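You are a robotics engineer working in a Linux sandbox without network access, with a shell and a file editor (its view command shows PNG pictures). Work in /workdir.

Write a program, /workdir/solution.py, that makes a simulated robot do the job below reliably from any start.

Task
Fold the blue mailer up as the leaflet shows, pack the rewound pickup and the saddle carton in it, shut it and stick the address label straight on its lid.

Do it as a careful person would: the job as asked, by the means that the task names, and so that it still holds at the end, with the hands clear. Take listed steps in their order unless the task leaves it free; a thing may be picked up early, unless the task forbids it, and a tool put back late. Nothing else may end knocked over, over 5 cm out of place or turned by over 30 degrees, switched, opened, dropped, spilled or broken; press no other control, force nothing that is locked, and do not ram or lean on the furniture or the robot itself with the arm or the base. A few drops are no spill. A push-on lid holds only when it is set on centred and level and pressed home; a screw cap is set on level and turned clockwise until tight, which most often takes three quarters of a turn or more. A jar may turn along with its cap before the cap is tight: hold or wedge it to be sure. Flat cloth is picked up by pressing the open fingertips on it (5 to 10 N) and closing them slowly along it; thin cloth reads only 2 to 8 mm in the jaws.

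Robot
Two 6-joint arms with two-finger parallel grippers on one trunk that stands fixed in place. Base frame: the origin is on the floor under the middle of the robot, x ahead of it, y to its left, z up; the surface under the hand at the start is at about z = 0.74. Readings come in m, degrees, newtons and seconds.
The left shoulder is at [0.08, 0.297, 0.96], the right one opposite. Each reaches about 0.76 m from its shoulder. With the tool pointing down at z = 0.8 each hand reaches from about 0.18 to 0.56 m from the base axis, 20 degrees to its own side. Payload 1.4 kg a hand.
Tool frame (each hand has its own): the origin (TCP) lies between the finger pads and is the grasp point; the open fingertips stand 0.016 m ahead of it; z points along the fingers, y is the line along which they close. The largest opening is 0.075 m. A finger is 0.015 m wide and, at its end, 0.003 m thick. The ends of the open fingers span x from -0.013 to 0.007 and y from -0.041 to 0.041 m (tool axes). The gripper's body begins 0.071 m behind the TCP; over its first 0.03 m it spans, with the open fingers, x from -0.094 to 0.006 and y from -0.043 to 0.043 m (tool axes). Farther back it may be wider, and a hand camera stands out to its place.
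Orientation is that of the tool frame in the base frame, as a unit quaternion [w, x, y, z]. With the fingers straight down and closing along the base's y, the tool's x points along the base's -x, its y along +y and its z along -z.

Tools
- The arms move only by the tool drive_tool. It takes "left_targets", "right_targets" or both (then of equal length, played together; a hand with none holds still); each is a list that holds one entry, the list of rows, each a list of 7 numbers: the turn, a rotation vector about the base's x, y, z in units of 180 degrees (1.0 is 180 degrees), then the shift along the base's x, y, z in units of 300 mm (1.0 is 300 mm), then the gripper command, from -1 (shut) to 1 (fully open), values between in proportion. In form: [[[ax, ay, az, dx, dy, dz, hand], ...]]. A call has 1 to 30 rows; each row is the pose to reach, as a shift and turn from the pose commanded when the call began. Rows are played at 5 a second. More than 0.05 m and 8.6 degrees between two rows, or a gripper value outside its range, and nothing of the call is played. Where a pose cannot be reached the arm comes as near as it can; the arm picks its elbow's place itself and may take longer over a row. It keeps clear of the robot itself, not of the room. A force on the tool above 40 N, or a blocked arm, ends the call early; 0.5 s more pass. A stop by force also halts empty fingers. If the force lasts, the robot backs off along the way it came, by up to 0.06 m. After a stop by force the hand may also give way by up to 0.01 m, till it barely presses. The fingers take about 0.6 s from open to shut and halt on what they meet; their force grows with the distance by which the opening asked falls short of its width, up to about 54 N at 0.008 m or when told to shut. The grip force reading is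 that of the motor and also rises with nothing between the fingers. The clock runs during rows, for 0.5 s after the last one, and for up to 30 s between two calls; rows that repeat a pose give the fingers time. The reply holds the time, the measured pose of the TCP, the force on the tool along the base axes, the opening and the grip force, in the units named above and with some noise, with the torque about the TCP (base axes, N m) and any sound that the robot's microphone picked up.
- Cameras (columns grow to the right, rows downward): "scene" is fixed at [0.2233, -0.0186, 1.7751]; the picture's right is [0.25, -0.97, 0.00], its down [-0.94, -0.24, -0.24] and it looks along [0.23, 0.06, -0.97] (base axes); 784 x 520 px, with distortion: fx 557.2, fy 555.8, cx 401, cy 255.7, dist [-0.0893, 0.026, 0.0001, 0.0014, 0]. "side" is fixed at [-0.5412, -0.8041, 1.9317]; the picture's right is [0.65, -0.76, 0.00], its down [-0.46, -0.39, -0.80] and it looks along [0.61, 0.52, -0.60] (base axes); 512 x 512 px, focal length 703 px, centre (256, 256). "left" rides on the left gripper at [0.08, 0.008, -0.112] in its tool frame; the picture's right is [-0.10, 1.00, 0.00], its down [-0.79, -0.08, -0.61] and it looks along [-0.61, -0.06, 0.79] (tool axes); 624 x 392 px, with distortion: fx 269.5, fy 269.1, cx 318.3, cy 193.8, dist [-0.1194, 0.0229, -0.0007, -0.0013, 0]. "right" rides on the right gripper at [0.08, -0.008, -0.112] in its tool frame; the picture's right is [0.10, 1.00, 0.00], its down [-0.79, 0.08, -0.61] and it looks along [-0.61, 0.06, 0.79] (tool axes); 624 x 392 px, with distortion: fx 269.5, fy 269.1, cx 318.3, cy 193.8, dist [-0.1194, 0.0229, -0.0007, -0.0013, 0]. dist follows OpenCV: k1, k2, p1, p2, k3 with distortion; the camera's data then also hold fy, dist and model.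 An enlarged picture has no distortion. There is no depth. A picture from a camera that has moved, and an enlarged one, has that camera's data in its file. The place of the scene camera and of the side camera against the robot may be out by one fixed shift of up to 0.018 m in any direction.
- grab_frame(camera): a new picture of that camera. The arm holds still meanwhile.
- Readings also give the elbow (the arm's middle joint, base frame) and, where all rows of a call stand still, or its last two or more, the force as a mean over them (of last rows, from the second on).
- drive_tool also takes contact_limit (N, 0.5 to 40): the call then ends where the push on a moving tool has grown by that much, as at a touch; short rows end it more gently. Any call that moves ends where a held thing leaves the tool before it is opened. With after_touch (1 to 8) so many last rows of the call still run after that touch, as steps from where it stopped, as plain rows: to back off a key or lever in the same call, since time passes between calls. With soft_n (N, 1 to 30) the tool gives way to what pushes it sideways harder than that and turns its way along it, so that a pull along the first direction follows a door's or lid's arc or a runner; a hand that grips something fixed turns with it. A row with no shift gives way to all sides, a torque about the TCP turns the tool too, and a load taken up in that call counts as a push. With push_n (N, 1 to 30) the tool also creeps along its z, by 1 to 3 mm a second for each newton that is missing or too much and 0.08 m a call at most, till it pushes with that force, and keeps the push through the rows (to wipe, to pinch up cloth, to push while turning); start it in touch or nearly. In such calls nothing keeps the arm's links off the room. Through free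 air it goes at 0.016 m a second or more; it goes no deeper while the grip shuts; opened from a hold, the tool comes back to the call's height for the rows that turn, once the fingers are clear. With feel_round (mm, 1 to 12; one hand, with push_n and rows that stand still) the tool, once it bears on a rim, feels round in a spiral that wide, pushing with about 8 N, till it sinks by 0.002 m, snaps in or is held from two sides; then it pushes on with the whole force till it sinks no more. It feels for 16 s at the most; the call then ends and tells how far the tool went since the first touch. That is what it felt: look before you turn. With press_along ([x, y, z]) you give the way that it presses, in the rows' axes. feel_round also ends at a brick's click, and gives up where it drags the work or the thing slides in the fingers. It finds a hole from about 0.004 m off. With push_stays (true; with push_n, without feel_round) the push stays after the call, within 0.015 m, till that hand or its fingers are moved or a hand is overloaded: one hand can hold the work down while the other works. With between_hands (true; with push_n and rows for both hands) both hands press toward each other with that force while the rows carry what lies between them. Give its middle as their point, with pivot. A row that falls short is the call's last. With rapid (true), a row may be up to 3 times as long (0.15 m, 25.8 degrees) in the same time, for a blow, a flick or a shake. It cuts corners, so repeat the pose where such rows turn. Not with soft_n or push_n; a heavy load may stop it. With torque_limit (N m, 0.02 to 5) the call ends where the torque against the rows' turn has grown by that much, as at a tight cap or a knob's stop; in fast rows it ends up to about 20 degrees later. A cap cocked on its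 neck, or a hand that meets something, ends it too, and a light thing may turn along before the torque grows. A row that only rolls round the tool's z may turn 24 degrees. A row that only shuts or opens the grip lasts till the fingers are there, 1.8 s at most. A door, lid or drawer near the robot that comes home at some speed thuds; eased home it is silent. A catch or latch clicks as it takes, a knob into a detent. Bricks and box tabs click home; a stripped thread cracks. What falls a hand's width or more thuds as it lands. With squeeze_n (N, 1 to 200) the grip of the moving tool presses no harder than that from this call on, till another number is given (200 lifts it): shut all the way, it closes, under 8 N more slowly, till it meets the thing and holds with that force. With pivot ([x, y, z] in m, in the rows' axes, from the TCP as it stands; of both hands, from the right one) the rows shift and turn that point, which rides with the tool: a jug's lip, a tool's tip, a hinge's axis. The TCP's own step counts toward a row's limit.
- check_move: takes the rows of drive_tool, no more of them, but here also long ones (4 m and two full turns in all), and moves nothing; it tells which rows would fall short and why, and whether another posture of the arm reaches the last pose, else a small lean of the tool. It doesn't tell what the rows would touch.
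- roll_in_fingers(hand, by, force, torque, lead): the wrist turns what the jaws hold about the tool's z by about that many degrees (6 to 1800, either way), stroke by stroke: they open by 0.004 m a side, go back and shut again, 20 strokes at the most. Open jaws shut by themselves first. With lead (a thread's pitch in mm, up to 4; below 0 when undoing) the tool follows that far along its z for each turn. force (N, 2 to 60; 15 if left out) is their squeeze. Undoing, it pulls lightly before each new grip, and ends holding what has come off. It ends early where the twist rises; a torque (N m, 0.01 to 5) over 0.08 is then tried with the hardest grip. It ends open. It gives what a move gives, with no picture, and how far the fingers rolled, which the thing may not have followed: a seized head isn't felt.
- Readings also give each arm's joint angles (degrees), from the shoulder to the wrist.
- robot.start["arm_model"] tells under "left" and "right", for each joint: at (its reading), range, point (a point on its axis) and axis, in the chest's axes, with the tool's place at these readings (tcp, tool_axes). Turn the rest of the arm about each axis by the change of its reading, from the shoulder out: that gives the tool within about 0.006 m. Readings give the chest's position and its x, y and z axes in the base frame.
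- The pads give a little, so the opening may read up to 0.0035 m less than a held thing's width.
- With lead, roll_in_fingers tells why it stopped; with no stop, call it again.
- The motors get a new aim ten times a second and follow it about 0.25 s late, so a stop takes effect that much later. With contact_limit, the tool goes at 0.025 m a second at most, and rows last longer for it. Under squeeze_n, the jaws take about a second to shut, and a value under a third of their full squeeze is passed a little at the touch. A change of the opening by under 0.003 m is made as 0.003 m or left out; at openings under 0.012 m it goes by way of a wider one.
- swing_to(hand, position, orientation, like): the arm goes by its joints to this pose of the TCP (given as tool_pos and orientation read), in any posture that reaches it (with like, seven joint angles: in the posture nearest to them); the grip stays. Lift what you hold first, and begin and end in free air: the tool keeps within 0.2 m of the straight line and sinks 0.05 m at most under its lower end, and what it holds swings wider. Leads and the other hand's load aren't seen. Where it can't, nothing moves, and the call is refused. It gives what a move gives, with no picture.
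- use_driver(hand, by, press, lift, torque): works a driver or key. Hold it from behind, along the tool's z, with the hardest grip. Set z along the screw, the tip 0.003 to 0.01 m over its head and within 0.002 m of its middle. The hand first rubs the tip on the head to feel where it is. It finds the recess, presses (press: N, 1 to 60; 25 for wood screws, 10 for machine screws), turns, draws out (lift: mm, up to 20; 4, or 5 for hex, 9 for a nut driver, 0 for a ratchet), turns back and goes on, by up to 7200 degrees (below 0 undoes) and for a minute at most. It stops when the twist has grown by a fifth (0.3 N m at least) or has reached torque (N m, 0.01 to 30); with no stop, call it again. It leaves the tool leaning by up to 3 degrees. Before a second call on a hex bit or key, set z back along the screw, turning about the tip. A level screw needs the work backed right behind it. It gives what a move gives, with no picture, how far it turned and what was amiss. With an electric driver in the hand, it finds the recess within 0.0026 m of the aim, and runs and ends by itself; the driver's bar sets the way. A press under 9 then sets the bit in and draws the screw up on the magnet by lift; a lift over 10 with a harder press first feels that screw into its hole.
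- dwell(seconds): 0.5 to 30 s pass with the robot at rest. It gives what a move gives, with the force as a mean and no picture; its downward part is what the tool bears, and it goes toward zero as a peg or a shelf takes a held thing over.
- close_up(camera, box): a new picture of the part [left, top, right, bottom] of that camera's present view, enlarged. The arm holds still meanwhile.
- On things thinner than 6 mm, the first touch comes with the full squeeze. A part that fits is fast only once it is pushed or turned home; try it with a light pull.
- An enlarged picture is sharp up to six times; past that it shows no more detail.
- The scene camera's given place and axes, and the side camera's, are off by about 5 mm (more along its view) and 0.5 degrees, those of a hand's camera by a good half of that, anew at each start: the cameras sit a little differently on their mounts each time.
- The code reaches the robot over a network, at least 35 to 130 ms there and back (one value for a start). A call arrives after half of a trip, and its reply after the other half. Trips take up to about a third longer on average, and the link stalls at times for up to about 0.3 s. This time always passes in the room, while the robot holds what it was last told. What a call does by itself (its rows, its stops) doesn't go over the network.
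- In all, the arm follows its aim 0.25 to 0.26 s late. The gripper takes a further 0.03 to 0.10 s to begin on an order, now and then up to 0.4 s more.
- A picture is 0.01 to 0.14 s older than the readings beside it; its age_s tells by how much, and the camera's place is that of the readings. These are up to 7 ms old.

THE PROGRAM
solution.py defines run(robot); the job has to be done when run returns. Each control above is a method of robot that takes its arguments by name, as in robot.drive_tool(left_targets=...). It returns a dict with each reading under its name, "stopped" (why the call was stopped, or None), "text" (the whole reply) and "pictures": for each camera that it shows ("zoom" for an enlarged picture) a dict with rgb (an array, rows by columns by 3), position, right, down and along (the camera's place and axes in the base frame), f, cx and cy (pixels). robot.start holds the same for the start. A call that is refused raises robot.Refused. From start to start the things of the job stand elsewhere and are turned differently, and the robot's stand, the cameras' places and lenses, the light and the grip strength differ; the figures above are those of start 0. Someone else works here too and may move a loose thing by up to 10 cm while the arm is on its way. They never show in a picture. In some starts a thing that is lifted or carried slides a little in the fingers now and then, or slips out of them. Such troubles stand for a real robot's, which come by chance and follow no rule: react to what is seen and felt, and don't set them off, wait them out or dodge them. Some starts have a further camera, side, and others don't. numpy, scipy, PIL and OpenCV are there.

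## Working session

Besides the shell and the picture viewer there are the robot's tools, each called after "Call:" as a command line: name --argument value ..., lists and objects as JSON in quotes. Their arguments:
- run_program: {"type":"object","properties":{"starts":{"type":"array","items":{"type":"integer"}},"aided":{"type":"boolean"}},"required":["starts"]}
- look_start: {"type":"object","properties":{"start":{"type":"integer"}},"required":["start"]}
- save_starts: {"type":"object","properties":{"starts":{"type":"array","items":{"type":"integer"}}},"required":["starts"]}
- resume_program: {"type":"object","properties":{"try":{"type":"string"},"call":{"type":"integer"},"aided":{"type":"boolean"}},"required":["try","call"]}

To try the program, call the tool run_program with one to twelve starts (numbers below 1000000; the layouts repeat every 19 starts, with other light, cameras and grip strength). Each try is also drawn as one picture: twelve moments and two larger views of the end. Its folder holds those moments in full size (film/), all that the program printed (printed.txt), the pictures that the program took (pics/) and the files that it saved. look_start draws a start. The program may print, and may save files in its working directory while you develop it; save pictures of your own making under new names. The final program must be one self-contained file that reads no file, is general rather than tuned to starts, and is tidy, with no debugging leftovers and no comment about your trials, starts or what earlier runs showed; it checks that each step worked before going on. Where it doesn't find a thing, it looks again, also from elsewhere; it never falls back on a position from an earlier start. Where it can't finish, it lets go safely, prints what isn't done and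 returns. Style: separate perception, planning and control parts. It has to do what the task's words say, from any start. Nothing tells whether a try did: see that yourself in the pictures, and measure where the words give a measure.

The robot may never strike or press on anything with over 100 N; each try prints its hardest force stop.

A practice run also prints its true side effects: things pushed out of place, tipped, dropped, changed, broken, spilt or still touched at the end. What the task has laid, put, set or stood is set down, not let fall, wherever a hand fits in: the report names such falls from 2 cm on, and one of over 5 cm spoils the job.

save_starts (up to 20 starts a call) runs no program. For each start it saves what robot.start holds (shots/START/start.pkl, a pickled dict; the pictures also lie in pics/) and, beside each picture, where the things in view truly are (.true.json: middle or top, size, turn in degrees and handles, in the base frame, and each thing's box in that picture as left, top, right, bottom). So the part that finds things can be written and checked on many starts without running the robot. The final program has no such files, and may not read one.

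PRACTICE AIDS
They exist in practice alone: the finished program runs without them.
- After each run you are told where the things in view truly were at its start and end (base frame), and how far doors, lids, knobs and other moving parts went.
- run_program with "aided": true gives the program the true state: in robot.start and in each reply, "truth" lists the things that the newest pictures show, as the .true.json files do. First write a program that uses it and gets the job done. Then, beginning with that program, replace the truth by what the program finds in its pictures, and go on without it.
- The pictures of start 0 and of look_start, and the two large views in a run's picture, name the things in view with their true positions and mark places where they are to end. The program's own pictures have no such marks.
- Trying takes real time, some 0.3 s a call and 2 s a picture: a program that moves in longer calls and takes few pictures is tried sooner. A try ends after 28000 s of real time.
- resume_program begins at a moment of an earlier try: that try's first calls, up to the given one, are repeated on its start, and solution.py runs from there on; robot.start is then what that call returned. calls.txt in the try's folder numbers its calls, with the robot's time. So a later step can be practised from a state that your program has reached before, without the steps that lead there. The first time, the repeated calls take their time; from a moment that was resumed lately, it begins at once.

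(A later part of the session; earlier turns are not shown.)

```bash
cd /workdir; cat src/70_job.py
```

```text
# ======================================================================================
# The job: finding things, moving about, holding and shifting the mailer
# ======================================================================================

CALIBRATION_POSES = [(0, 0, 0, 0, 170), (25, 30, 80, -30, 110), (-20, -30, 70, 30, 120), (30, -25, -20, 0, 100),
                     (-15, 30, -70, 20, 120), (20, 0, -100, -20, 130), (-25, 0, 20, 40, 90), (35, 10, 110, 0, 90)]
LOOKOUTS = ((400, 250, 990), (400, 60, 990))
HAUNTS = {"leaflet": ((660, 0), 220, np.arange(-110, -69, 3)), "feeder": ((450, -330), 220, np.arange(-150, -29, 6))}


class Worker:
    """What all steps share: what is known of the things, and moves through free air."""

    def __init__(self, robot):
        self.rig = Rig(robot)
        self.room = Room()
        self.mailer = Mailer(pose(WORK_AREA))
        self.doubts = dict.fromkeys(PANELS, 1.0)
        self.fast = {}
        self.things = {}
        self.packed = {}
        self.pins = {}

    def note(self, name, frame):
        self.things[name], self.room.blocks[name] = frame, obstacle(name, frame)

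    def outlooks(self):
        """Pictures of the whole table: from above with the arms out of the way, then from each hand."""
        rig = self.rig
        for hand in HANDS:
            self.park(hand, FULL_OPENING)
        yield rig.look("scene")
        for hand in HANDS:
            for x, y, z in LOOKOUTS:
                self.go(hand, natural_pose(rig.arms[hand], (x, -SIDE[hand] * y, z), 20), FULL_OPENING)
                yield rig.look(hand)
                yield rig.look("scene")
            self.park(hand, FULL_OPENING)

    def find(self, name, *haunts):
        """Look for a thing in some regions (middle, reach, yaws), from one place after another."""
        for view in self.outlooks():
            for haunt in haunts:
                frame = find_figure(view, FIGURES[name], *haunt)
                if frame is not None:
                    return frame
        raise Trouble(f"the {name} is not to be seen")

    def survey(self):
        """Find the table's edges and the things on it."""
        self.room = Room(self.room.blocks, *table_edges(next(self.outlooks())))
        for name, haunt in HAUNTS.items():
            self.note(name, self.find(name, haunt))
        for name in ITEMS:
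            self.note(name, self.find(name, ((400, self.room.left_edge - 230), 240, np.arange(0, 180, 8))))

    def calibration_pose(self, hand, pitch, sideways, roll, x, height):
        """A pose from which a hand's camera sees the flat blank, as near to a given attitude as there is room for."""
        arm, s = self.rig.arms[hand], SIDE[hand]
        for share in np.arange(1, 0, -0.1):
            position = np.maximum(self.mailer.point(x, 30, height + 40 * (1 - share)), (340 - 40 * share, -np.inf, 0))
            tip = natural_pose(arm, position, share * pitch, share * sideways * s, share * roll * s)
            q, slack = arm.solve(tip)
            balls = arm.balls(q[None], FULL_OPENING)
            if slack > 4 and self.room.slack(balls, self.mailer)[0] > 12 and (balls[0, :, 2] - BALL_RADII).min() > TABLE + 60:
                return tip
        return None

    def calibrate(self):
        """Look at the flat blank from all round, to learn what the arms' readings and the cameras' data are off by."""
        rig, calibration = self.rig, self.rig.calibration

        def sight(view, reach):
            found = read_blank(view, self.mailer.point(0, 0), reach, yaw_of(self.mailer.frame) + np.arange(-8, 9, 2))
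            calibration.sightings += [(view, found[1])] if found else []
            return found

        self.mailer = Mailer(self.find("blank", ((330, 0), 240, np.arange(-150, -29, 3))))
        for hand in HANDS:
            self.park(hand, FULL_OPENING)
        self.mailer = Mailer((sight(rig.look("scene", self.mailer.point(0, 60), 260), 21) or [self.mailer.frame])[0])
        for hand in HANDS:
            for tip in (self.calibration_pose(hand, *wish) for wish in CALIBRATION_POSES):
                if tip is not None:
                    self.go(hand, tip, FULL_OPENING)
                    view = rig.look(hand)
                    calibration.fingertips[hand] += [(view, *found) for found in open_fingertips(view)]
                    sight(view, 45)
            self.park(hand, FULL_OPENING)
        if min(sum(view.hand == hand for view, _ in calibration.sightings) for hand in HANDS) < 4:
            raise Setback("the blank was not seen often enough")
        self.mailer = Mailer(rig.calibrate(self.mailer.frame))

    def fit(self, view, mailer):
        """Take the mailer as a picture has it; gives whether it was made out near a guess."""
        solid = np.concatenate([view.arms] + [spheres_in(name, mailer.frame @ berth) for name, berth in self.packed.items()])
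        doubts = {name: max(doubt, 2 + 3 * (mailer.angles[name] > 8)) for name, doubt in self.doubts.items()}
        fast = self.fast | ({} if mailer.angles["base"] else {"base": 0})
        guess = mailer.moved(flat_pose(*mailer.frame[:2, 3], yaw_of(mailer.frame), TABLE)).folded(fast)
        sight = see_mailer(view, guess, solid, doubts | dict.fromkeys(fast, 1e-6))
        if sight.good:
            self.mailer = sight.levelled(self.rig.tip(view.hand)[:3, 3] if view.hand else mailer.point(0, 0)).folded(fast)
            self.doubts = sight.doubts
        return sight.good

    def observe(self, camera):
        rig = self.rig
        return self.fit(rig.look(camera) if camera in HANDS else rig.look(camera, self.mailer.point(0, 20, 40), 230), self.mailer)

    def check(self, hand, shift=np.inf):
        """Make sure that the mailer is as it is believed to be, by a hand's camera or else from above."""
        was = self.mailer.frame
        if not self.observe(hand) and not self.observe("scene"):
            raise Setback("the mailer is not as expected")
        if np.linalg.norm((self.mailer.frame - was)[:2, 3]) + 1.5 * np.linalg.norm(turn_between(was, self.mailer.frame)) > shift:
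            raise Setback("the mailer has moved")

    def locate(self):
        """Find the mailer wherever it is, with its loose creases more and more in doubt."""
        for looks, view in enumerate(self.outlooks()):
            self.doubts = {name: max(doubt, min(5 + 5 * looks, 12)) for name, doubt in self.doubts.items()}
            frame = search_figure(view, card_figure(self.mailer), self.mailer.point(0, 0), 180, yaw_of(self.mailer.frame) + np.arange(-60, 61, 4))[0]
            view = view if view.hand else self.rig.look("scene", apply(frame, (0, 20, 40)), 230)
            if self.fit(view, self.mailer) or self.fit(view, self.mailer.moved(frame)):
                return
        raise Trouble("the mailer cannot be made out")

    def go(self, hand, goal, opening):
        rig = self.rig
        for _ in range(3):
            self.come_free(hand)
            rig.settle(hand)
            start = rig.tip(hand), rig.grip[hand]
            if rig.follow(hand, plan_route(rig.arms[hand], self.room, self.mailer, start, (goal, opening), rig.claims(OTHER[hand]))):
                return
        raise Setback(f"the {hand} arm does not get through")

    def draw_back(self, hand, distances, enough):
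        """Move a hand back or up by the least of some distances that gives it enough room, or else the most room."""
        rig, arm = self.rig, self.rig.arms[hand]
        tip = rig.tip(hand)
        poses = np.array([pose(away * unit(up * Z - tip[:3, 2])) @ tip for away in distances for up in (1, 0, 4)])
        q, reach = arm.solve(poses)
        slack = np.where(reach > 2, self.room.slack(arm.balls(q, rig.grip[hand]), self.mailer, others=rig.claims(OTHER[hand])), -99)
        if slack.max() > -1:
            rig.follow(hand, [Stop(poses[np.argmax(np.minimum(slack, enough))], self.mailer, rig.grip[hand], speed=70)])

    def come_free(self, hand):
        """Draw the fingers back if they may be touching the card."""
        if self.room.slack(self.rig.balls(hand), self.mailer)[0] < -1:
            self.draw_back(hand, (20, 40, 60), 4)

    def let_go(self):
        """Take both hands off the mailer and up, without trusting what is believed of it."""
        for hand in HANDS:
            self.unpin(hand)
            if self.rig.tip(hand)[2, 3] < self.mailer.top() + 40:
                self.draw_back(hand, (130, 100, 70, 40), 0)

    def park(self, hand, opening=0.0):
        self.unpin(hand)
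        goal = natural_pose(self.rig.arms[hand], (300, -SIDE[hand] * 430, 1000), 14)
        if np.linalg.norm((goal - self.rig.tip(hand))[:3, 3]) > 30:
            self.go(hand, goal, opening)

    def unpin(self, hand):
        if hand in self.pins:
            self.rig.follow(hand, self.pins.pop(hand)[1:])


class Handler(Worker):
    """Carries out the ways of doing a step, with the other hand holding the mailer."""

    def make_room(self, hand, stops):
        """Take the other hand away if it is near these stops."""
        if OTHER[hand] not in self.pins and gaps(swept(self.rig.arms[hand], stops[::2]), self.rig.claims(OTHER[hand])).min() < 35:
            self.park(OTHER[hand])

    def pinning(self, hand):
        """The spheres of the other arm if it holds the card down."""
        return self.rig.claims(OTHER[hand]) if OTHER[hand] in self.pins else None

    def still_helps(self, way, stops):
        """Whether the other hand presses the card down well enough for a way's stops where it is."""
        rig, hand = self.rig, OTHER[way.hand]
        old, arm, room = self.pins.get(hand, [None])[0], rig.arms[way.hand], self.room
        return (old and any(np.linalg.norm(old.mailer.point(x, y) - old.pose[:3, 3]) < 12 for x, y, _ in way.spots)
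                and all(room.slack(rig.balls(hand), stop.mailer, old.touch)[0] > -3 for stop in stops[::2])
                and plan_stroke(arm, room, stops) + 1 > plan_stroke(arm, room, stops, rig.claims(hand)))

    def help_with(self, way):
        """Have the other hand hold the mailer as a way needs it, or go out of the way."""
        hand, stops = OTHER[way.hand], sum(way.strokes(self.mailer), [])
        if not way.spots and not way.holds:
            self.park(hand)
        elif not self.still_helps(way, in_place(stops)):
            help_ = best_help(self.rig.arms, self.room.lenient(), way, stops)[1]
            if help_ is None:
                raise Setback("no way to hold the mailer")
            for either in HANDS:
                self.unpin(either)
            self.pin(hand, help_) if way.spots else self.hold(help_)

    def pin(self, hand, pin):
        self.approach(hand, [Stop(pose(15 * Z) @ pin.pose, self.mailer)])
        pin = pin.at(self.mailer.frame)
        self.rig.follow(hand, [Stop(pin.pose, self.mailer, 0, -Z, speed=30), pin])
        self.pins[hand] = [pin, Stop(pin.pose, self.mailer, speed=40), Stop(pose(15 * Z) @ pin.pose, self.mailer)]

    def hold(self, way):
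        """Have a hand do a way's strokes but for leaving the card."""
        self.approach(way.hand, sum(self.choose([way])[1], []))
        take, there, back = self.choose([way])[1]
        self.take_up(way.hand, take)
        self.play(way.hand, there, hold=3)
        self.pins[way.hand] = (take + there)[-1:] + back

    def choose(self, ways, others=None):
        """The best of some ways and its strokes."""
        cost, way, strokes = best_way(self.rig.arms, self.room.lenient(), self.mailer, ways, others)
        if way is None:
            raise Setback("no way to reach the card")
        return way, strokes

    def way_for(self, *steps, together=1):
        """The way to do the first of some steps, after sliding the mailer if need be to where the first few can be done."""
        for attempt in range(5):
            cost, way = best_first_way(self.rig.arms, self.room, self.mailer, steps[:together])
            if cost < 7 + 2 * attempt or attempt == 4:
                break
            goal = place_for(self.rig.arms, self.room, self.mailer, steps, together)
            slide = None if goal is None or np.allclose(goal, self.mailer.frame) else self.carrying(holding_ways(self.mailer), goal)
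            if slide is None:
                break
            self.perform(slide)
        if way is None:
            raise Setback("no place for the mailer where the card can be reached")
        return way

    def carrying(self, ways, goal):
        """The best of some grips, with the mailer slid to a place or as near to it as one grip allows."""
        for share in (1, 0.75, 0.5, 0.3) if goal is not None else ():
            part_way = blend(self.mailer.frame, goal, share)
            way = best_way(self.rig.arms, self.room, self.mailer, [carried(way, part_way) for way in ways])[1]
            if way:
                return way
        return None

    def approach(self, hand, stops):
        """Bring a hand to the first of some stops and look at the mailer from there."""
        self.unpin(hand)
        self.make_room(hand, stops)
        self.go(hand, stops[0].pose, stops[0].opening)
        self.check(hand, 24)

    def take_up(self, hand, stops):
        """Play the stops that take up the card; make sure that it is between the fingers, or else that it did not block them."""
        was = self.mailer
        self.play(hand, stops, hold=4)
        if self.rig.opening(hand) < 1 if grips(stops) else np.linalg.norm((self.rig.tip(hand) - stops[-1].pose)[:3, 3]) > 12:
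            self.play(hand, stops[::-1])
            self.expect(was)
            raise Setback("the fingers missed the card")

    def play(self, hand, stops, hold=1):
        if stops:
            self.rig.follow(hand, stops, hold)
            self.expect(stops[-1].mailer)

    def push(self, hand, stops, holding):
        self.rig.push(hand, stops, holding)
        self.expect(stops[-1].mailer)

    def expect(self, mailer):
        self.doubts |= {name: 12.0 for name in PANELS if abs(mailer.angles[name] - self.mailer.angles[name]) > 4}
        self.mailer = mailer

    def loosen(self, ear):
        """Pry up an ear that is too near the table for a finger to get under it."""
        for _ in range(3):
            if self.mailer.rise(ear) < 5:
                self.perform(self.choose(pry_ways(ear))[0])

    @contextlib.contextmanager
    def tilted(self, side):
        """Meanwhile the hand that holds the mailer lifts one side of it off the table."""
        hand = OTHER[side]
        hold = self.pins[hand][0]
        self.rig.follow(hand, [tilting(hold, side)], hold=2)
        try:
            yield
        finally:
            self.rig.follow(hand, [Stop(hold.pose, self.mailer, speed=30), hold])

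    def perform(self, way, seconds=0, finish=None):
        """Take up the card, bend it, hold it so for a while or finish it off, and leave it."""
        hand, other = way.hand, OTHER[way.hand]
        if way.lifts:
            self.loosen(way.lifts)
        slides = not np.allclose(way.strokes(self.mailer)[-1][-1].mailer.frame, self.mailer.frame)
        self.unpin(hand)
        self.help_with(way)
        self.approach(hand, sum(self.choose([way], None if slides else self.pinning(hand))[1], []))
        take, there, back = self.choose([way], None if slides else self.pinning(hand))[1]
        with self.tilted(hand) if way.tilts else contextlib.nullcontext():
            self.take_up(hand, take)
        if slides:
            self.park(other)
        holding = self.pins[other][0] if way.pushes and way.holds else None
        self.push(hand, there, holding) if way.pushes else self.play(hand, there)
        if grips(take) and self.rig.opening(hand) < 1:
            raise Setback("the card slipped out of the fingers")
        if seconds:
            self.rig.wait(seconds)
        if finish:
            finish(hand, there[-1])
        if holding:
            self.rig.follow(other, [holding], hold=0)
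        self.play(hand, back)
        self.check(hand)

    def achieve(self, aim, done, step, tries=4):
        """Do a step until its aim is reached; after a setback, take stock first."""
        for _ in range(tries):
            if done():
                return
            try:
                step()
            except Setback as setback:
                print(f"Trying again to {aim}: {setback}.")
                self.let_go()
                self.locate()
        if not done():
            raise Trouble(f"could not {aim}")


# ======================================================================================
# The job: folding, packing and labelling
# ======================================================================================

class Packer(Handler):
    """Picks up the things that are to be packed and sets them down."""

    def spot(self, name, camera, reach=30, yaws=np.arange(-24, 25, 8)):
        """Look for a thing round where it was, and take it as this camera has it; gives whether it was seen."""
        was = self.things[name]
        frame = find_figure(self.rig.look(camera), FIGURES[name], was[:3, 3], reach, yaw_of(was) + yaws)
        if frame is not None:
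            self.note(name, frame)
        return frame is not None

    def search(self, name):
        """Find a thing that is not where it was."""
        self.note(name, self.find(name, *((self.things[name][:3, 3], reach, np.arange(0, 180, 8)) for reach in (130, 400))))
        self.stow(name)

    def stow(self, name):
        """Count a thing as packed if it lies within the box's walls."""
        berth = inverse(self.mailer.frame) @ self.things[name]
        if self.fast and (np.abs(apply(berth, box_corners(SIZES[name]))[:, :2]) < (HALF_WIDTH + 4, HALF_DEPTH + 8)).all():
            self.packed[name] = berth
            del self.room.blocks[name]

    def picks(self, name):
        """The ways in which a thing can be picked up where it lies, once the mailer is out of the way."""
        elsewhere = self.mailer.moved(pose((2000, 0, TABLE)))
        return [way for way in pick_ways(name, self.things[name]) if best_way(self.rig.arms, self.room, elsewhere, [way])[1]]

    def holds(self, hand, name):
        return abs(self.rig.opening(hand) + 1 - SIZES[name][1]) < 3.5

    def fetch(self, way):
        """Grip a thing where the hand's camera sees it and lift it; gives its pose in the hand."""
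        hand, (name, was, pitch, roll, _) = way.hand, way.details
        above = way.strokes(self.mailer)[0][0]
        self.park(OTHER[hand])
        self.unpin(hand)
        self.go(hand, above.pose, above.opening)
        if self.spot(name, hand) and np.linalg.norm((self.things[name] - was)[:3, 3]) < 15:
            take, lift, _ = pick_stroke(self.mailer, name, self.things[name], pitch, roll)
            self.play(hand, take, hold=4)
            self.play(hand, lift)
            if self.holds(hand, name):
                return inverse(take[-1].pose) @ self.things[name]
            self.play(hand, take[::-1])
        self.search(name)
        raise Setback(f"the {name} was not where it had been")

    def transfer(self, way):
        """Take a thing to its place."""
        hand, arm, name = way.hand, self.rig.arms[way.hand], way.details[0]
        in_hand, (_, (_, *there), back) = self.fetch(way), way.strokes(self.mailer)
        del self.room.blocks[name]
        arm.load = apply(in_hand, box_corners(np.maximum(np.subtract(SIZES[name], 18), 0), (0, 0, 12))[::2])
        self.go(hand, there[0].pose, there[0].opening)
        arm.load = NO_LOAD
        if not back[0].apart and self.observe(hand):
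            there, back = ([stop.at(self.mailer.frame) for stop in stops] for stops in (there, back))
        self.play(hand, there)
        arrived = self.holds(hand, name)
        self.play(hand, back[:1], hold=3)
        self.play(hand, back[1:])
        placed = back[0].pose @ in_hand
        self.note(name, flat_pose(*placed[:2, 3], yaw_of(placed), TABLE))
        if not arrived:
            self.search(name)
            raise Setback(f"the {name} slipped out of the fingers")
        self.stow(name)

    def better_places(self, name):
        """Places to set a thing aside, if it lies where the work will be."""
        now = max(FAR_ENOUGH - distance_from_work(self.mailer, self.things[name]), 0) / 12
        return [place for place in parking_places(self.rig.arms["left"], self.room, self.mailer, name) if place[1] < now - 2.5]

    def clear_table(self):
        for name in sorted(ITEMS, key=lambda name: distance_from_work(self.mailer, self.things[name])):
            self.achieve(f"set the {name} aside", lambda: not self.better_places(name),
                         lambda: self.transfer(self.choose(transfer_ways(self.picks(name), self.better_places(name)[:40:2]))[0]))

    def pack(self):
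        def step(name):
            picks = self.picks(name)
            return lambda mailer: transfer_ways(picks, berths(mailer, name))

        for name in ITEMS:
            self.achieve(f"pack the {name}", lambda: name in self.packed,
                         lambda: self.transfer(self.way_for(*(step(name) for name in ITEMS if name not in self.packed))), 5)


class Job(Packer):
    """The steps of the leaflet."""

    labelled = False

    def get_ready(self):
        self.survey()
        self.achieve("calibrate", lambda: self.rig.arms["left"].zero_error.any(), self.calibrate, 3)
        self.survey()

    def fold(self, name, least, steps, seconds, together=1):
        """Bend a crease, in the first of some steps' ways, until it is seen to rest at an angle."""
        def step():
            self.perform(self.way_for(*steps, together=together), seconds)
            if self.doubts[name] > 9:
                self.locate()

        self.achieve(f"fold the {name}", lambda: self.mailer.angles[name] > least, step, 5)

    def settled(self, *names):
        """Take some creases to stay as they are, since from now on they are hard to see."""
        self.fast |= {name: self.mailer.angles[name] for name in names}

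    def raise_walls(self):
        self.fold("back", 32, (raise_ways, lay_ways), 8, together=2)
        self.achieve("raise the front wall", lambda: self.mailer.angles["front"] > 28 and self.mailer.angles["base"] < 10, self.lay_down, 5)
        self.fold("front", 72, (front_ways, overfold_ways), 15)
        self.fold("back", 70, (overfold_ways,), 15)

    def lay_down(self):
        if self.mailer.angles["base"] < 10:
            self.perform(self.way_for(tip_ways, lay_ways, together=2))
        ways = lay_ways(self.mailer)
        goal = place_for(self.rig.arms, self.room, ways[0].strokes(self.mailer)[-1][-1].mailer, [front_ways, overfold_ways])
        self.perform(self.carrying(ways, goal) or self.choose(ways)[0])

    def fold_ears(self):
        for _, side, wall in itertools.product(range(2), HANDS, ("back", "front")):
            self.fold(f"{side} {wall} ear", 72, (functools.partial(ear_ways, wall=wall, side=side),), 4)
        self.settled(*EARS["front"], *EARS["back"])

    def roll_sides(self):
        for side in HANDS:
            self.achieve(f"latch the {side} wall", lambda: f"{side} inner" in self.fast, functools.partial(self.roll_side, side))
        self.fast |= {"front": 89.5, "back": 91}

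    def roll_side(self, side):
        steps = [functools.partial(ways, side=side) for ways in (stand_ways, roll_ways)]
        self.fold(f"{side} outer", 25, steps, 4)
        self.perform(self.way_for(steps[1]), finish=functools.partial(self.latch, side))

    def latch(self, side, hand, pinch):
        """Pinch a rolled wall so that its tab lies over the slot; then lightly, and slide down it to drag the tab in."""
        def at(down, opening, force=0.0):
            return Stop(pose(-down * Z) @ pinch.pose, self.mailer, opening, -force * Z, speed=30)

        rig, clicks = self.rig, self.rig.clicks
        for squeeze in (11, 9, 14):
            rig.follow(hand, [at(0, 0)], 5)
            rig.follow(hand, [at(0, 15)], 3)
            rig.follow(hand, [at(0, 0)], 8, squeeze_n=squeeze)
            height = rig.tip(hand)[2, 3]
            for force in LATCH_FORCES:
                rig.follow(hand, [at(force / 2.5, 0, force)], 2)
                if rig.clicks > clicks or height - rig.tip(hand)[2, 3] > 11:
                    break
            rig.follow(hand, [at(14, 0), at(14, 15), at(0, 15)], squeeze_n=200)
            if rig.clicks > clicks:
                self.fast |= dict.fromkeys(side_parts(side), 90)
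                return

    def fold_flaps(self):
        self.fold("tuck", 54, (tuck_ways,), 5)
        self.settled("tuck")
        for side in HANDS:
            self.fold(f"{side} wing", 80, (functools.partial(wing_ways, side=side),), 4)
            self.settled(f"{side} wing")

    def is_shut(self):
        return self.mailer.angles["lid"] > 83

    def look_with(self, ways, others=None):
        """Take a picture from the best of some outlooks and fit the mailer to it; gives the picture."""
        way, ((stop,), _, _) = self.choose(ways, others)
        if others is None:
            self.make_room(way.hand, [stop])
        self.go(way.hand, stop.pose, 0)
        view = self.rig.look(way.hand)
        self.fit(view, self.mailer)
        return view

    def inspect_lid(self):
        """Look along the lid's hinge, since a lid that is ajar stands out from there; gives the picture."""
        self.fast.pop("lid", None)
        self.doubts["lid"] = 12.0
        view = self.look_with([Way(hand, hand == "right", look_stroke, (0, 0, 40), (SIDE[hand], 0, 1)) for hand in HANDS])
        if self.is_shut():
            self.settled("lid")
        return view

    def shut_lid(self):
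        def step():
            if self.mailer.angles["lid"] < 66 and not self.labelled:
                peels = self.peels()
                way = self.way_for(shut_ways, lambda mailer: stick_ways(mailer, peels))
                self.perform(way, 15, lambda *_: self.fast.update(tuck=90))
            else:
                self.perform(self.choose(press_ways(self.mailer, [(0, -30, 0)]))[0])
            self.inspect_lid()

        self.achieve("shut the lid", lambda: "lid" in self.fast, step)

    def label_on_feeder(self):
        return self.things["feeder"] @ pose(LABEL_ON_FEEDER)

    def peels(self):
        """The ways in which the label can be peeled off the feeder."""
        return [way for way in peel_ways(self.label_on_feeder()) if best_way(self.rig.arms, self.room, self.mailer, [way])[1]]

    def peel(self, grip):
        above = peel_stroke(self.mailer, self.label_on_feeder(), grip)[0][0]
        self.park("left")
        self.go("right", above.pose, above.opening)
        amiss = read_label(self.rig.look("right"), self.label_on_feeder())
        if amiss is None:
            self.note("feeder", self.find("feeder", HAUNTS["feeder"]))
            raise Setback("the label was not where it had been")
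        self.note("feeder", self.label_on_feeder() @ amiss @ inverse(pose(LABEL_ON_FEEDER)))
        take, there, back = peel_stroke(self.mailer, self.label_on_feeder(), grip)
        self.play("right", take, hold=4)
        self.play("right", there + back)
        if read_label(self.rig.look("right"), self.label_on_feeder()) is not None:
            raise Setback("the label did not come off the feeder")

    def label_in_hand(self, way):
        """How the label is off its expected place in the right hand's fingers, as the left hand's camera sees it."""
        as_right_has_it, hanging = self.mailer, hanging_label(way.details[0][0] + LABEL_DROOP, LABEL_HOVER)
        others = swept(self.rig.arms["right"], sum(way.strokes(self.mailer), []))
        view = self.look_with([Way("left", 0, look_stroke, (10, 10, 100), hanging[:3, 2] + Z / 2)], others)
        amiss, self.mailer = read_label(view, self.mailer.frame @ hanging), as_right_has_it
        return np.eye(4) if amiss is None else amiss

    def stick_label(self):
        peels = self.peels()
        way = self.way_for(lambda mailer: stick_ways(mailer, peels))
        self.peel(*way.details)
        self.approach("right", way.strokes(self.mailer)[0])
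        self.play("right", way.strokes(self.mailer)[0][:1])
        take, there, back = self.choose([Way("right", 0, stick_stroke, *way.details, self.label_in_hand(way))])[1]
        self.play("right", take + there)
        self.labelled, self.pins["right"] = True, there[-1:] + back
        self.pin("left", best_help(self.rig.arms, self.room, way, there[-1:] + back)[1])
        self.unpin("right")

    def label(self):
        self.achieve("stick the label on", lambda: self.labelled, self.stick_label)
        rows = [(LABEL_ON_LID[0], y, opening) for opening in (0, 38) for y in np.linspace(35, -33, 6)]
        self.perform(self.choose(press_ways(self.mailer, rows))[0])

    def finish(self):
        """See that the lid stays shut and that the label is on it, and take the hands clear."""
        amiss = read_label(self.inspect_lid(), self.mailer.frame @ pose(LABEL_ON_LID))
        self.shut_lid()
        for hand in HANDS:
            self.park(hand)
        if amiss is None or abs(yaw_of(amiss)) > 6:
            raise Trouble("the label is not straight on the lid")


def run(robot):
    job = Job(robot)
    steps = {"find the things": job.get_ready, "clear the table": job.clear_table, "raise the front and back walls": job.raise_walls,
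             "fold the ears in": job.fold_ears, "roll the side walls over": job.roll_sides, "pack": job.pack,
             "fold the tuck and the wings": job.fold_flaps, "shut the lid": job.shut_lid, "stick the label on": job.label,
             "check the parcel": job.finish}
    try:
        for name, step in list(steps.items()):
            step()
            del steps[name]
        print("The mailer is packed, shut and labelled.")
    except (Trouble, robot.Refused) as trouble:
        print(f"Stopped: {trouble}. Not done: {'; '.join(steps)}.")
        job.let_go()
```

```bash
cd /workdir; sed -n 1,330p src/55_strokes.py
```

```text
# ======================================================================================
# Planning: the strokes that fold the card
# ======================================================================================

def all_attitudes():
    """The hand's axes for every lean up to 72 degrees and every roll."""
    leans = [np.eye(3)] + [turn((cos(way), sin(way), 0), 12 * ring) for ring in range(1, 7)
                           for way in np.arange(0, 360, 360 / (8, 12, 18, 24, 36, 36)[ring - 1])]
    return np.array([lean @ turn(Z, roll) @ DOWN for lean in leans for roll in np.arange(0, 360, 22.5)])


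ATTITUDES = all_attitudes()
LEANS = np.degrees(np.arccos(-ATTITUDES[:, 2, 2]))
LIFT_OPENING = 44.0
TUCK_FOLD = 120.0
SWAY = 12.0
PIN_FORCE, DRAG = 22.0, 1.2
LATCH_FORCES = (10, 15, 20, 25, 30)
LABEL_FREE, LABEL_DROOP, LABEL_HOVER = 71.0, 4.0, 30.0
OUTER, INNER = -1, 1
CAMERA, SIGHT = np.array([80.0, 0, -128]), unit((-0.35, 0, 0.94))
TIP_BALLS = HAND_BALLS[HAND_BALLS[:, 2] > -50]


def tip_poses(mailer, point, *normals):
    """Poses of the shut fingers whose tip rests, at a point, on planes with these normals."""
    axes = mailer.frame[:3, :3] @ ATTITUDES
    return pose(point + sum((np.abs(normal @ axes) @ (6.5, 3, 0))[:, None] * normal for normal in normals), axes)


def grip_axes(panel, slope, slant, sign):
    """Axes, in the flat blank's frame, of a hand that meets a panel's free edge.

    The fingers close across a plane that rises from the crease at the slope, and slant within that plane."""
    back = turn(Z, slant) @ PANELS[panel].outward
    return turn(PANELS[panel].axis, slope) @ np.c_[np.cross(back, sign * Z), sign * Z, -back]


def grip_pose(mailer, panel, tip, slant, sign):
    """The fingers on both faces of a panel, their tips at a point of the flat blank."""
    return mailer.panel_frames()[panel] @ pose((*tip, CARD / 2), grip_axes(panel, 0, slant, sign))


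def push_stop(mailer, panel, point, force=0.0, gap=0.0, face=OUTER, finger=0, opening=0.0, touch=(), attitudes=ATTITUDES,
              flank=8.0, **more):
    """One finger (1 or -1), or both shut (0), on a face of a panel, the tip over a point of the flat blank.

    Where the finger leans past the panel's edge, its flank bears on that edge instead, which is avoided beyond some millimetres."""
    frame, outline, axes = mailer.panel_frames()[panel], PANELS[panel], mailer.frame[:3, :3] @ attitudes
    centres, radii = np.split(TIP_BALLS[finger * TIP_BALLS[:, 1] >= 0], [3], 1)
    balls = centres @ np.swapaxes(frame[:3, :3].T @ axes, 1, 2)
    beside = np.maximum(((balls[..., :2] + point) @ outline.normals.T - outline.limits).max(-1), 0)
    reach = np.sqrt(np.maximum(radii.T ** 2 - beside ** 2, 0))
    depths = np.where((reach > 0) | (radii.T < 1.6), reach - face * balls[..., 2], -np.inf)
    depth = depths.max(1)
    heights = CARD / 2 + face * (CARD / 2 + gap + depth)
    places = apply(frame, np.c_[np.tile(point, (len(depth), 1)), heights]) - finger * opening / 2 * axes[:, :, 1]
    stop = Stop(pose(places, axes), mailer, opening, -face * force * frame[:3, 2], (panel, *touch), **more)
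    stop.cost += 1.7 * (1 + attitudes[:, 2, 2]) + ((depth - depths[:, radii[:, 0] < 2].max(1)) / flank) ** 2
    return stop


def pad_stop(mailer, ear, point, lean, slant, sign, below=0.0, beyond=0.0, press=0.0, lift=0.0, opening=LIFT_OPENING, speed=30):
    """The end of the outer finger's pad at a point of an ear's underside, or below it or farther in."""
    frame = mailer.panel_frames()[ear]
    along = -frame[:3, :3] @ PANELS[ear].outward
    axes = mailer.frame[:3, :3] @ grip_axes(ear, 90 - lean, slant, sign)
    at = apply(frame, (*point, 0)) + beyond * along - below * Z
    at[2] = max(at[2], mailer.frame[2, 3] + 3 * sin(lean) + 6 * abs(sin(slant)))
    return Stop(pose(at + sign * axes[:, 1] * opening / 2, axes), mailer, opening, press * along + lift * frame[:3, 2],
                ("table", ear), speed=speed, toward=frame[:3, 2])


def pry_stroke(mailer, ear, edge, slant, sign):
    """Press a finger's pad against the cut edge of an ear that lies on the table and draw it up by friction."""
    def stop(angle, **more):
        return pad_stop(mailer.folded({ear: max(angle, mailer.angles[ear])}), ear, edge, 7, slant, sign, **more)

    take = [stop(0, below=-22, beyond=-6, speed=50), stop(0, below=9, beyond=-6, lift=-3.5),
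            stop(0, below=9, beyond=5, press=7, lift=-3.5), stop(0, below=9, beyond=5, press=7, lift=-3)]
    there = [stop(42 * part, beyond=5, press=7, lift=1.5 + part, speed=10 + 15 * part) for part in (0.1, 0.3, 0.5, 0.75, 1)]
    leave = stop(42, beyond=-10, speed=60)
    leave.mailer = mailer.sprung_back({ear: 30})
    return take, there, [leave]


def scoop_stroke(mailer, ear, edge, tip, slope, slant, sign):
    """Bring a finger under the edge of an ear that stands a little off the table, slide in and grip it."""
    def stop(angle, lean, slanted, point=edge, **more):
        return pad_stop(mailer.folded({ear: max(angle, mailer.angles[ear])}), ear, point, lean, slanted * slant, sign, **more)

    stops = [stop(0, 12, 0.3, below=-20, beyond=-9, speed=50), stop(0, 12, 0.3, below=9, beyond=-9, lift=-1.5),
             stop(0, 12, 0.3, below=9, beyond=2, press=4.5, lift=-1.5)]
    stops += [stop(part * slope, 12 + (78 - slope) * (part - 0.25) / 0.75, part, below=4, beyond=4 * part + 2, press=5 - 3 * part, lift=1)
              for part in (0.4, 0.55, 0.7, 0.85, 1)]
    stops.append(stop(slope, 90 - slope, 1, tip, opening=16))
    stops[-1].ignore, state = (ear,), stops[-1].mailer
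    return stops + [Stop(grip_pose(state, ear, tip, slant, sign), state, 0, touch=("table", ear), ignore=(ear,), speed=25)]


def hold_down(mailer, wall, angle, opening):
    """The force with which a hand that turns a wall has to keep the base on the table."""
    return -Z * (0 if opening else 0.7 + mailer.torque(wall, angle) / 80)


def ear_grip(mailer, wall, side, tip, slant, sign):
    """Makes the stops of a hand that holds a wall's ear; the ear may be bent to any angle that leaves it room."""
    s, w, ear = SIDE[side], 1 if wall == "back" else -1, f"{side} {wall} ear"

    def stop(angle, opening=0.0, back=0.0, bends=np.arange(0, 61, 7.5), speed=45):
        bends = np.array([bend for bend in bends if 43.5 * sin(bend - 4) * -cos(angle) < 3.5 * sin(angle)] or [0])
        poses = [grip_pose(mailer.folded({wall: angle, ear: bend}), ear, (s * tip[0], w * tip[1]), s * w * slant, sign)
                 @ pose(-back * Z) for bend in bends]
        return Stop(poses, mailer.folded({wall: angle}), opening, hold_down(mailer, wall, angle, opening),
                    ("table", wall, f"{side} wing"), (ear,), bends ** 2 / 2500, speed)
    return stop


def turn_and_leave(stop, mailer, wall, ear, first, top):
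    """Turn a gripped wall to an angle; then back to where it will rest, and let go."""
    rested = mailer.sprung_back({wall: top}, held=True).folded({ear: min(mailer.angles[ear], 8)})
    rest, bend = rested.angles[wall], mailer.angles[ear] / 2
    there = [stop(angle) for angle in np.linspace(first, top, 2 + int((top - first) / 13))[1:-1]] + [stop(top, bends=[-6 if top < 120 else 0])]
    back = [stop(angle, speed=60) for angle in np.linspace(top, rest, 5)[1:]]
    for part, share in zip(back, (0.75, 0.5, 0.25, 0)):
        part.force = share * there[-1].force - (1 - share) * 0.7 * Z
    leave = [stop(rest, 26, away, np.maximum(bend + np.array([-15, -7, 0, 7]), 0), 60) for away in (0, 22, 45)]
    leave[-1].mailer = rested
    return there, back + leave


def raise_stroke(mailer, wall, side, top, tip, slope, slant, sign):
    """Scoop up an ear and turn its wall up by it: the stops to take hold, to turn, and to leave."""
    s, w, ear = SIDE[side], 1 if wall == "back" else -1, f"{side} {wall} ear"
    take = scoop_stroke(mailer, ear, (s * 127.5, w * 76), (s * tip[0], w * tip[1]), slope, s * w * slant, sign)
    mailer = mailer.sprung_back({ear: slope})
    return take, *turn_and_leave(ear_grip(mailer, wall, side, tip, slant, sign), mailer, wall, ear, mailer.angles[wall], top)


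def regrip_stroke(mailer, wall, side, top, tip, ahead, slant, sign):
    """Grip the ear of a half-raised wall, the hand some degrees ahead of the wall, and turn the wall on."""
    ear, stop = f"{side} {wall} ear", ear_grip(mailer, wall, side, tip, slant, sign)
    first, bends = mailer.angles[wall] + ahead, np.maximum(mailer.angles[ear] + np.array([-15, -7, 0, 7]), 0)
    take = [stop(first, opening, away, bends) for opening, away in ((48, 45), (48, 22), (48, 0), (0, 0))]
    for part in take[:-1]:
        part.mailer = mailer
        part.poses[:, :3, 3] += stop(mailer.angles[wall], bends=bends[:1]).pose[:3, 3] - take[-1].pose[:3, 3]
    return take, *turn_and_leave(stop, mailer, wall, ear, first, top)


def edge_hold_stroke(mailer, panel, angles, tip, depth, slant, sign, press):
    """Grip a raised panel, which brings some creases to these angles, just to have a hold on the mailer."""
    def stop(opening, away, state, press=0.0):
        axes = grip_pose(held, panel, tip, slant, sign)[:3, :3]
        return Stop(pose(grip_pose(state, panel, tip, slant, sign)[:3, 3], axes) @ pose(-away * Z), state, opening,
                    -Z * press, ("table", "tuck", *(name for name in PANELS if PANELS[name].parent == panel)), (panel,))

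    held = mailer.folded(angles)
    opened = [stop(44, part * depth, mailer) for part in (0, 0.5, 1)]
    return opened[::-1] + [stop(0, 0, held)], [stop(0, 0, held, press)], [stop(0, 0, held)] + opened


def tipped(mailer, tilt=None):
    """The mailer rocked back until it lies on its lid, with its base and front wall in the air; or part of the way."""
    back = mailer.angles["back"] - (0 if mailer.angles["base"] > 10 else 3)
    return mailer.folded({"back": back, "base": back if tilt is None else tilt})


def tip_stroke(mailer, along):
    """Press the half-raised lid down to the table, where it stays."""
    def press(share, gap=0.0):
        return push_stop(tipped(mailer, share * tipped(mailer).angles["base"]), "lid", (along, 135), gap=gap, face=INNER, speed=45,
                         touch=("table", "back"))
    return [press(0, 14), press(0)], [press(share) for share in (0.3, 0.6, 0.9)], [press(1, 25)]


def lay_stroke(mailer, along, first, top, slant, sign):
    """Grip the front wall of the tipped mailer, the fingers at some slope, and lay the base down with that wall upright."""
    def stop(tilt, slope, opening=0.0, away=0.0, state=None):
        held = mailer.folded({"base": tilt, "front": slope - tilt})
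        grip = grip_pose(held, "front", (along, -91), slant, sign)
        grip[:3, 3] = grip_pose(state or held, "front", (along, -91), slant, sign)[:3, 3]
        return Stop(grip @ pose(-away * Z), state or held, opening, -Z * (0 if opening else 0.5 + (slope - tilt) / 40),
                    ("table", "front", *EARS["front"]), () if opening else ("front",), speed=60)

    mailer = tipped(mailer)
    tilt, rested = mailer.angles["base"], mailer.sprung_back({"front": top}).folded({"base": 0, "back": mailer.angles["back"] + 3})
    take = [stop(tilt, first, opening, away, mailer) for opening, away in ((56, 42), (56, 20), (56, 0), (0, 0))]
    there = [stop(tilt * (1 - share), first + share * (top - first)) for share in (0.25, 0.5, 0.75, 1)]
    return take, there, [stop(0, 76), stop(0, 76, 50, 0, rested), stop(0, 76, 50, 30, rested)]


def front_stroke(mailer, along):
    """Push the half-raised front wall right over."""
    def push(angle, load=1.0, gap=0.0, reach=46):
        return push_stop(mailer.folded({"front": angle}), "front", (along, -HALF_DEPTH - reach), load * mailer.torque("front", angle) / reach,
                         gap, touch=EARS["front"], speed=45)

    now, rest = mailer.angles["front"], mailer.sprung_back({"front": FULL_FOLD}, held=True).angles["front"]
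    there = [push(angle) for angle in (60, 76, 92, 108, 124, 137, 147) if angle > now + 4]
    return [push(now, 0, 12), push(now, 0)], there, [push(130, 0.6), push(112, 0.3), push(95, 0), push(rest, 0, 10)]


def ear_stroke(mailer, wall, side):
    """Push the ear of a raised wall right round; low down, and dragging it down so that the wall stays up.

    The ear of a wall that is all but upright is first dragged up, or it would dig into the side flap. At first the lid sways toward the hand."""
    s, w, ear = SIDE[side], 1 if wall == "back" else -1, f"{side} {wall} ear"

    def push(angle, load=0.0, gap=0.0, drag=0.0):
        state = mailer.folded({ear: angle, wall: mailer.angles[wall] + drag * max(84 - mailer.angles[wall], 0),
                               "lid": mailer.angles["lid"] - SWAY * (wall == "back" and angle < 80 and not gap)})
        stop = push_stop(state, ear, (s * 117, w * (69 - 6 * drag)), load * mailer.torque(ear, angle) / 37, gap, touch=("table", "base"),
                         flank=1.0, speed=55)
        stop.force[2] -= 1.2 * drag * (load > 0)
        return stop

    now, up = mailer.angles[ear], np.clip((mailer.angles[wall] - 80) / 6, 0, 1)
    course = ((12, 1.3, -up), (25, 2, -up), (50, 2, -up), (75, 1.5, 0.3 - up), (100, 1, 0.7), (120, 1, 1), (138, 0.7, 1), (152, 0.5, 1))
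    there = [push(angle, load, 0, drag) for angle, load, drag in course if angle > now + 5]
    return [push(now, 0, 13), push(now)], there, [push(130, 0.5, 0, 1), push(105, 0.1, 0, 1), push(88, 0, 3, 1), push(88, 0, 14)]


def side_creases(side):
    return [f"{side} {part}" for part in ("outer", "top", "inner")]


def side_parts(side):
    return [*side_creases(side), f"{side} front ear", f"{side} back ear"]


def flap_stop(mailer, side, sign, part, reach, wall, hem, lean, opening=0.0, inward=0.0, up=0.0, gap=0.0, speed=35):
    """The inner finger on a side flap's inner wall, or the outer finger on its outer wall; the fingers close across the creases."""
    s, (outer, top, inner), panel = SIDE[side], side_creases(side), f"{side} {part}"
    ears = [f"{side} {wall} ear" for wall in EARS]
    angles = {outer: wall, top: min(hem, 90), inner: hem - 90} | dict.fromkeys(ears, wall)
    state = mailer.folded({name: max(angle, mailer.angles[name]) for name, angle in angles.items()})
    attitudes = np.array([grip_axes(outer, 90 - lean, s * slant, sign) for slant in range(-40, 11, 10)])
    stop = push_stop(state, panel, (PANELS[panel].hinge[0] + s * reach, 0), 0, gap, OUTER, sign if panel == inner else -sign, opening,
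                     ("table", outer, top, inner), attitudes, speed=speed, ignore=(outer, top, inner, *ears) if panel == outer else ())
    stop.force = mailer.direction(-s * inward, 0, up)
    return stop


def stand_stroke(mailer, side, sign):
    """Get a finger under a side flap while the mailer is tilted, lift it until its outer wall stands, and bend its top crease."""
    stop = functools.partial(flap_stop, mailer, side, sign, "inner")
    take = [stop(75, 18, 0, 56, gap=25), stop(40, 18, 0, 58, gap=9)]
    there = [stop(40, wall, hem, 60, 0, inward, up) for wall, hem, inward, up in (
        (24, 12, 0.5, 1), (42, 10, 1, 1), (62, 10, 1, 0.5), (80, 10, 1.5, 0), (92, 25, 4, -1), (92, 50, 3, -2), (92, 72, 1.5, -2.5), (92, 90, 0, -2.5))]
    back = [stop(40, wall, hem, 60, gap=gap, speed=60) for wall, hem, gap in ((86, 66, 0), (70, 52, 0), (50, 42, 12))]
    return take, there, back


def tilting(hold, side):
    """The stop of a hand that holds the mailer as at another, but with one side of it lifted off the table."""
    edge = hold.mailer.frame @ pose((-SIDE[side] * HALF_WIDTH, 0, 0))
    return Stop(edge @ pose(5 * Z, turn(Y, -SIDE[side] * 8)) @ inverse(edge) @ hold.pose, hold.mailer, 0, 0.5 * Z, speed=30)


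def roll_stroke(mailer, side, sign):
    """Back a side flap's outer wall with one finger, curl the flap over the ears with the other, and pinch it home."""
    outer, top, inner = side_creases(side)
    stop = functools.partial(flap_stop, mailer.folded({wall: max(mailer.angles[wall], 86) for wall in EARS}), side, sign)
    if mailer.angles[top] + mailer.angles[inner] < 75:
        take = [stop("inner", 24, 0, 0, 60, 20, gap=14), stop("inner", 24, 0, 0, 60, 20)]
        lift = [stop("inner", 24, 68, 55, 60, 30, 1, -0.5), stop("inner", 24, 84, 68, 56, 38, 1.5, -1)]
    else:
        take = [stop("outer", 44, 0, 0, 60, 54, gap=14), stop("outer", 44, 0, 0, 60, 54)]
        lift = [stop("outer", 44, 72, 0, 60, 46, 2.5)]
    curl = [stop("outer", *row) for row in ((38, 90, 80, 48, 40, 2, -2), (38, 90, 92, 32, 44, 2, -3), (36, 90, 104, 16, 48, 2, -3),
                                            (33, 90, 122, 0, 44, 0, -3), (28, 90, 145, 0, 31, -1, -2), (27, 90, 165, 0, 20, 0, 0),
                                            (27, 90, 180, 0, 10, 0, 1))]
    curl[-1].peak = -LATCH_FORCES[2] * Z
    leave = [stop("outer", 25, 90, 180, 0, 40, gap=15) for _ in range(2)]
    leave[1].poses = pose(62 * Z) @ leave[1].poses
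    leave[1].mailer = leave[1].mailer.folded({outer: 54, top: 50, inner: 58})
    return take, lift + curl, leave


def lid_hold_stroke(mailer, side, slant, sign, first, last):
    """Grip the lid across a flat wing, the fingers slanting so that their heel stays clear of the tuck, and turn the back wall by it."""
    def hold(back, gripped):
        angles = {"back": gripped, "lid": max(mailer.angles["lid"], 0)}
        return edge_hold_stroke(mailer.folded({"back": back}), "lid", angles, (SIDE[side] * 59, 155), 70, slant, sign, 5)

    gripped = min(first + 15, last)
    return hold(first, gripped)[0], hold(gripped, gripped)[1] + hold(last, last)[1], hold(last, last)[2]


def tuck_stroke(mailer, along):
    """Push the tuck over while the other hand holds the lid."""
    def push(angle, load=1.0, gap=0.0, reach=40):
        return push_stop(mailer.folded({"tuck": angle}), "tuck", (along, LID_END + reach), load * mailer.torque("tuck", angle) / reach,
                         gap, touch=("lid",), flank=3.0, speed=55)

    now, rest = mailer.angles["tuck"], mailer.sprung_back({"tuck": TUCK_FOLD}, held=True).angles["tuck"]
    there = [push(angle) for angle in np.linspace(12, TUCK_FOLD, 8) if angle > now + 4]
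    return [push(now, 0, 13), push(now, 0)], there, [push(98, 0.6), push(80, 0.3), push(rest, 0), push(rest, 0, 14)]


def wing_stroke(mailer, side):
    """Push a wing of the upright lid right round, low down so that the lid gives little."""
    wing = f"{side} wing"

    def push(angle, load=0.0, gap=0.0, lid=0.0):
        state = mailer.folded({wing: angle, "lid": mailer.angles["lid"] + lid})
        x, y = np.interp(angle, (45, 95), (105, 109)), np.interp(angle, (45, 95), (139, 155))
        return push_stop(state, wing, (SIDE[side] * x, y), load * mailer.torque(wing, angle) / (x - 72), gap, touch=("lid",), flank=2.0, speed=55)

    now = mailer.angles[wing]
    course = ((22, 1, 5), (45, 1, 8), (70, 1, 5), (95, 1, 0), (118, 1, -3), (138, 1, -4), (155, 1, -5))
    there = [push(angle, load, 0, lid) for angle, load, lid in course if angle > now + 5]
    return [push(now, 0, 13), push(now)], there, [push(132, 0.5), push(108, 0.1), push(88, 0, 3), push(88, 0, 14)]


def shut_stroke(mailer, leaning, slant, sign):
    """Wedge lid and tuck between the fingers, lower them until the tuck is behind the front wall, and press the lid home.

    The tuck is bent no further than it must be, since its spring is what keeps the lid shut."""
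    def stop(lid, lean, depth, opening, press=0.0, down=0.0, gap=0.0):
        frame = mailer.folded({"lid": lid}).panel_frames()["lid"]
        behind, across = apply(frame, (0, LID_END - depth, -gap)), mailer.direction(0, -cos(leaning * lean), -sin(leaning * lean))
        _, along, inside = apply(inverse(frame), behind + opening * across) - (0, LID_END, CARD)
        tuck = np.clip(np.degrees(np.arctan2(inside, along)), min(mailer.angles["tuck"], 90), 180) if inside > 0 else 90
        back = turn(across, slant) @ np.cross(across, mailer.direction(1, 0))
        axes = np.c_[np.cross(back, sign * across), sign * across, -back]
        return Stop(pose(behind + across * opening / 2 + 6 * abs(sin(slant)) * back, axes), mailer.folded({"lid": lid, "tuck": tuck}),
                    opening, press * frame[:3, 2] - down * Z, ("lid", "tuck", "front"), speed=32, toward=frame[:3, 2])
```

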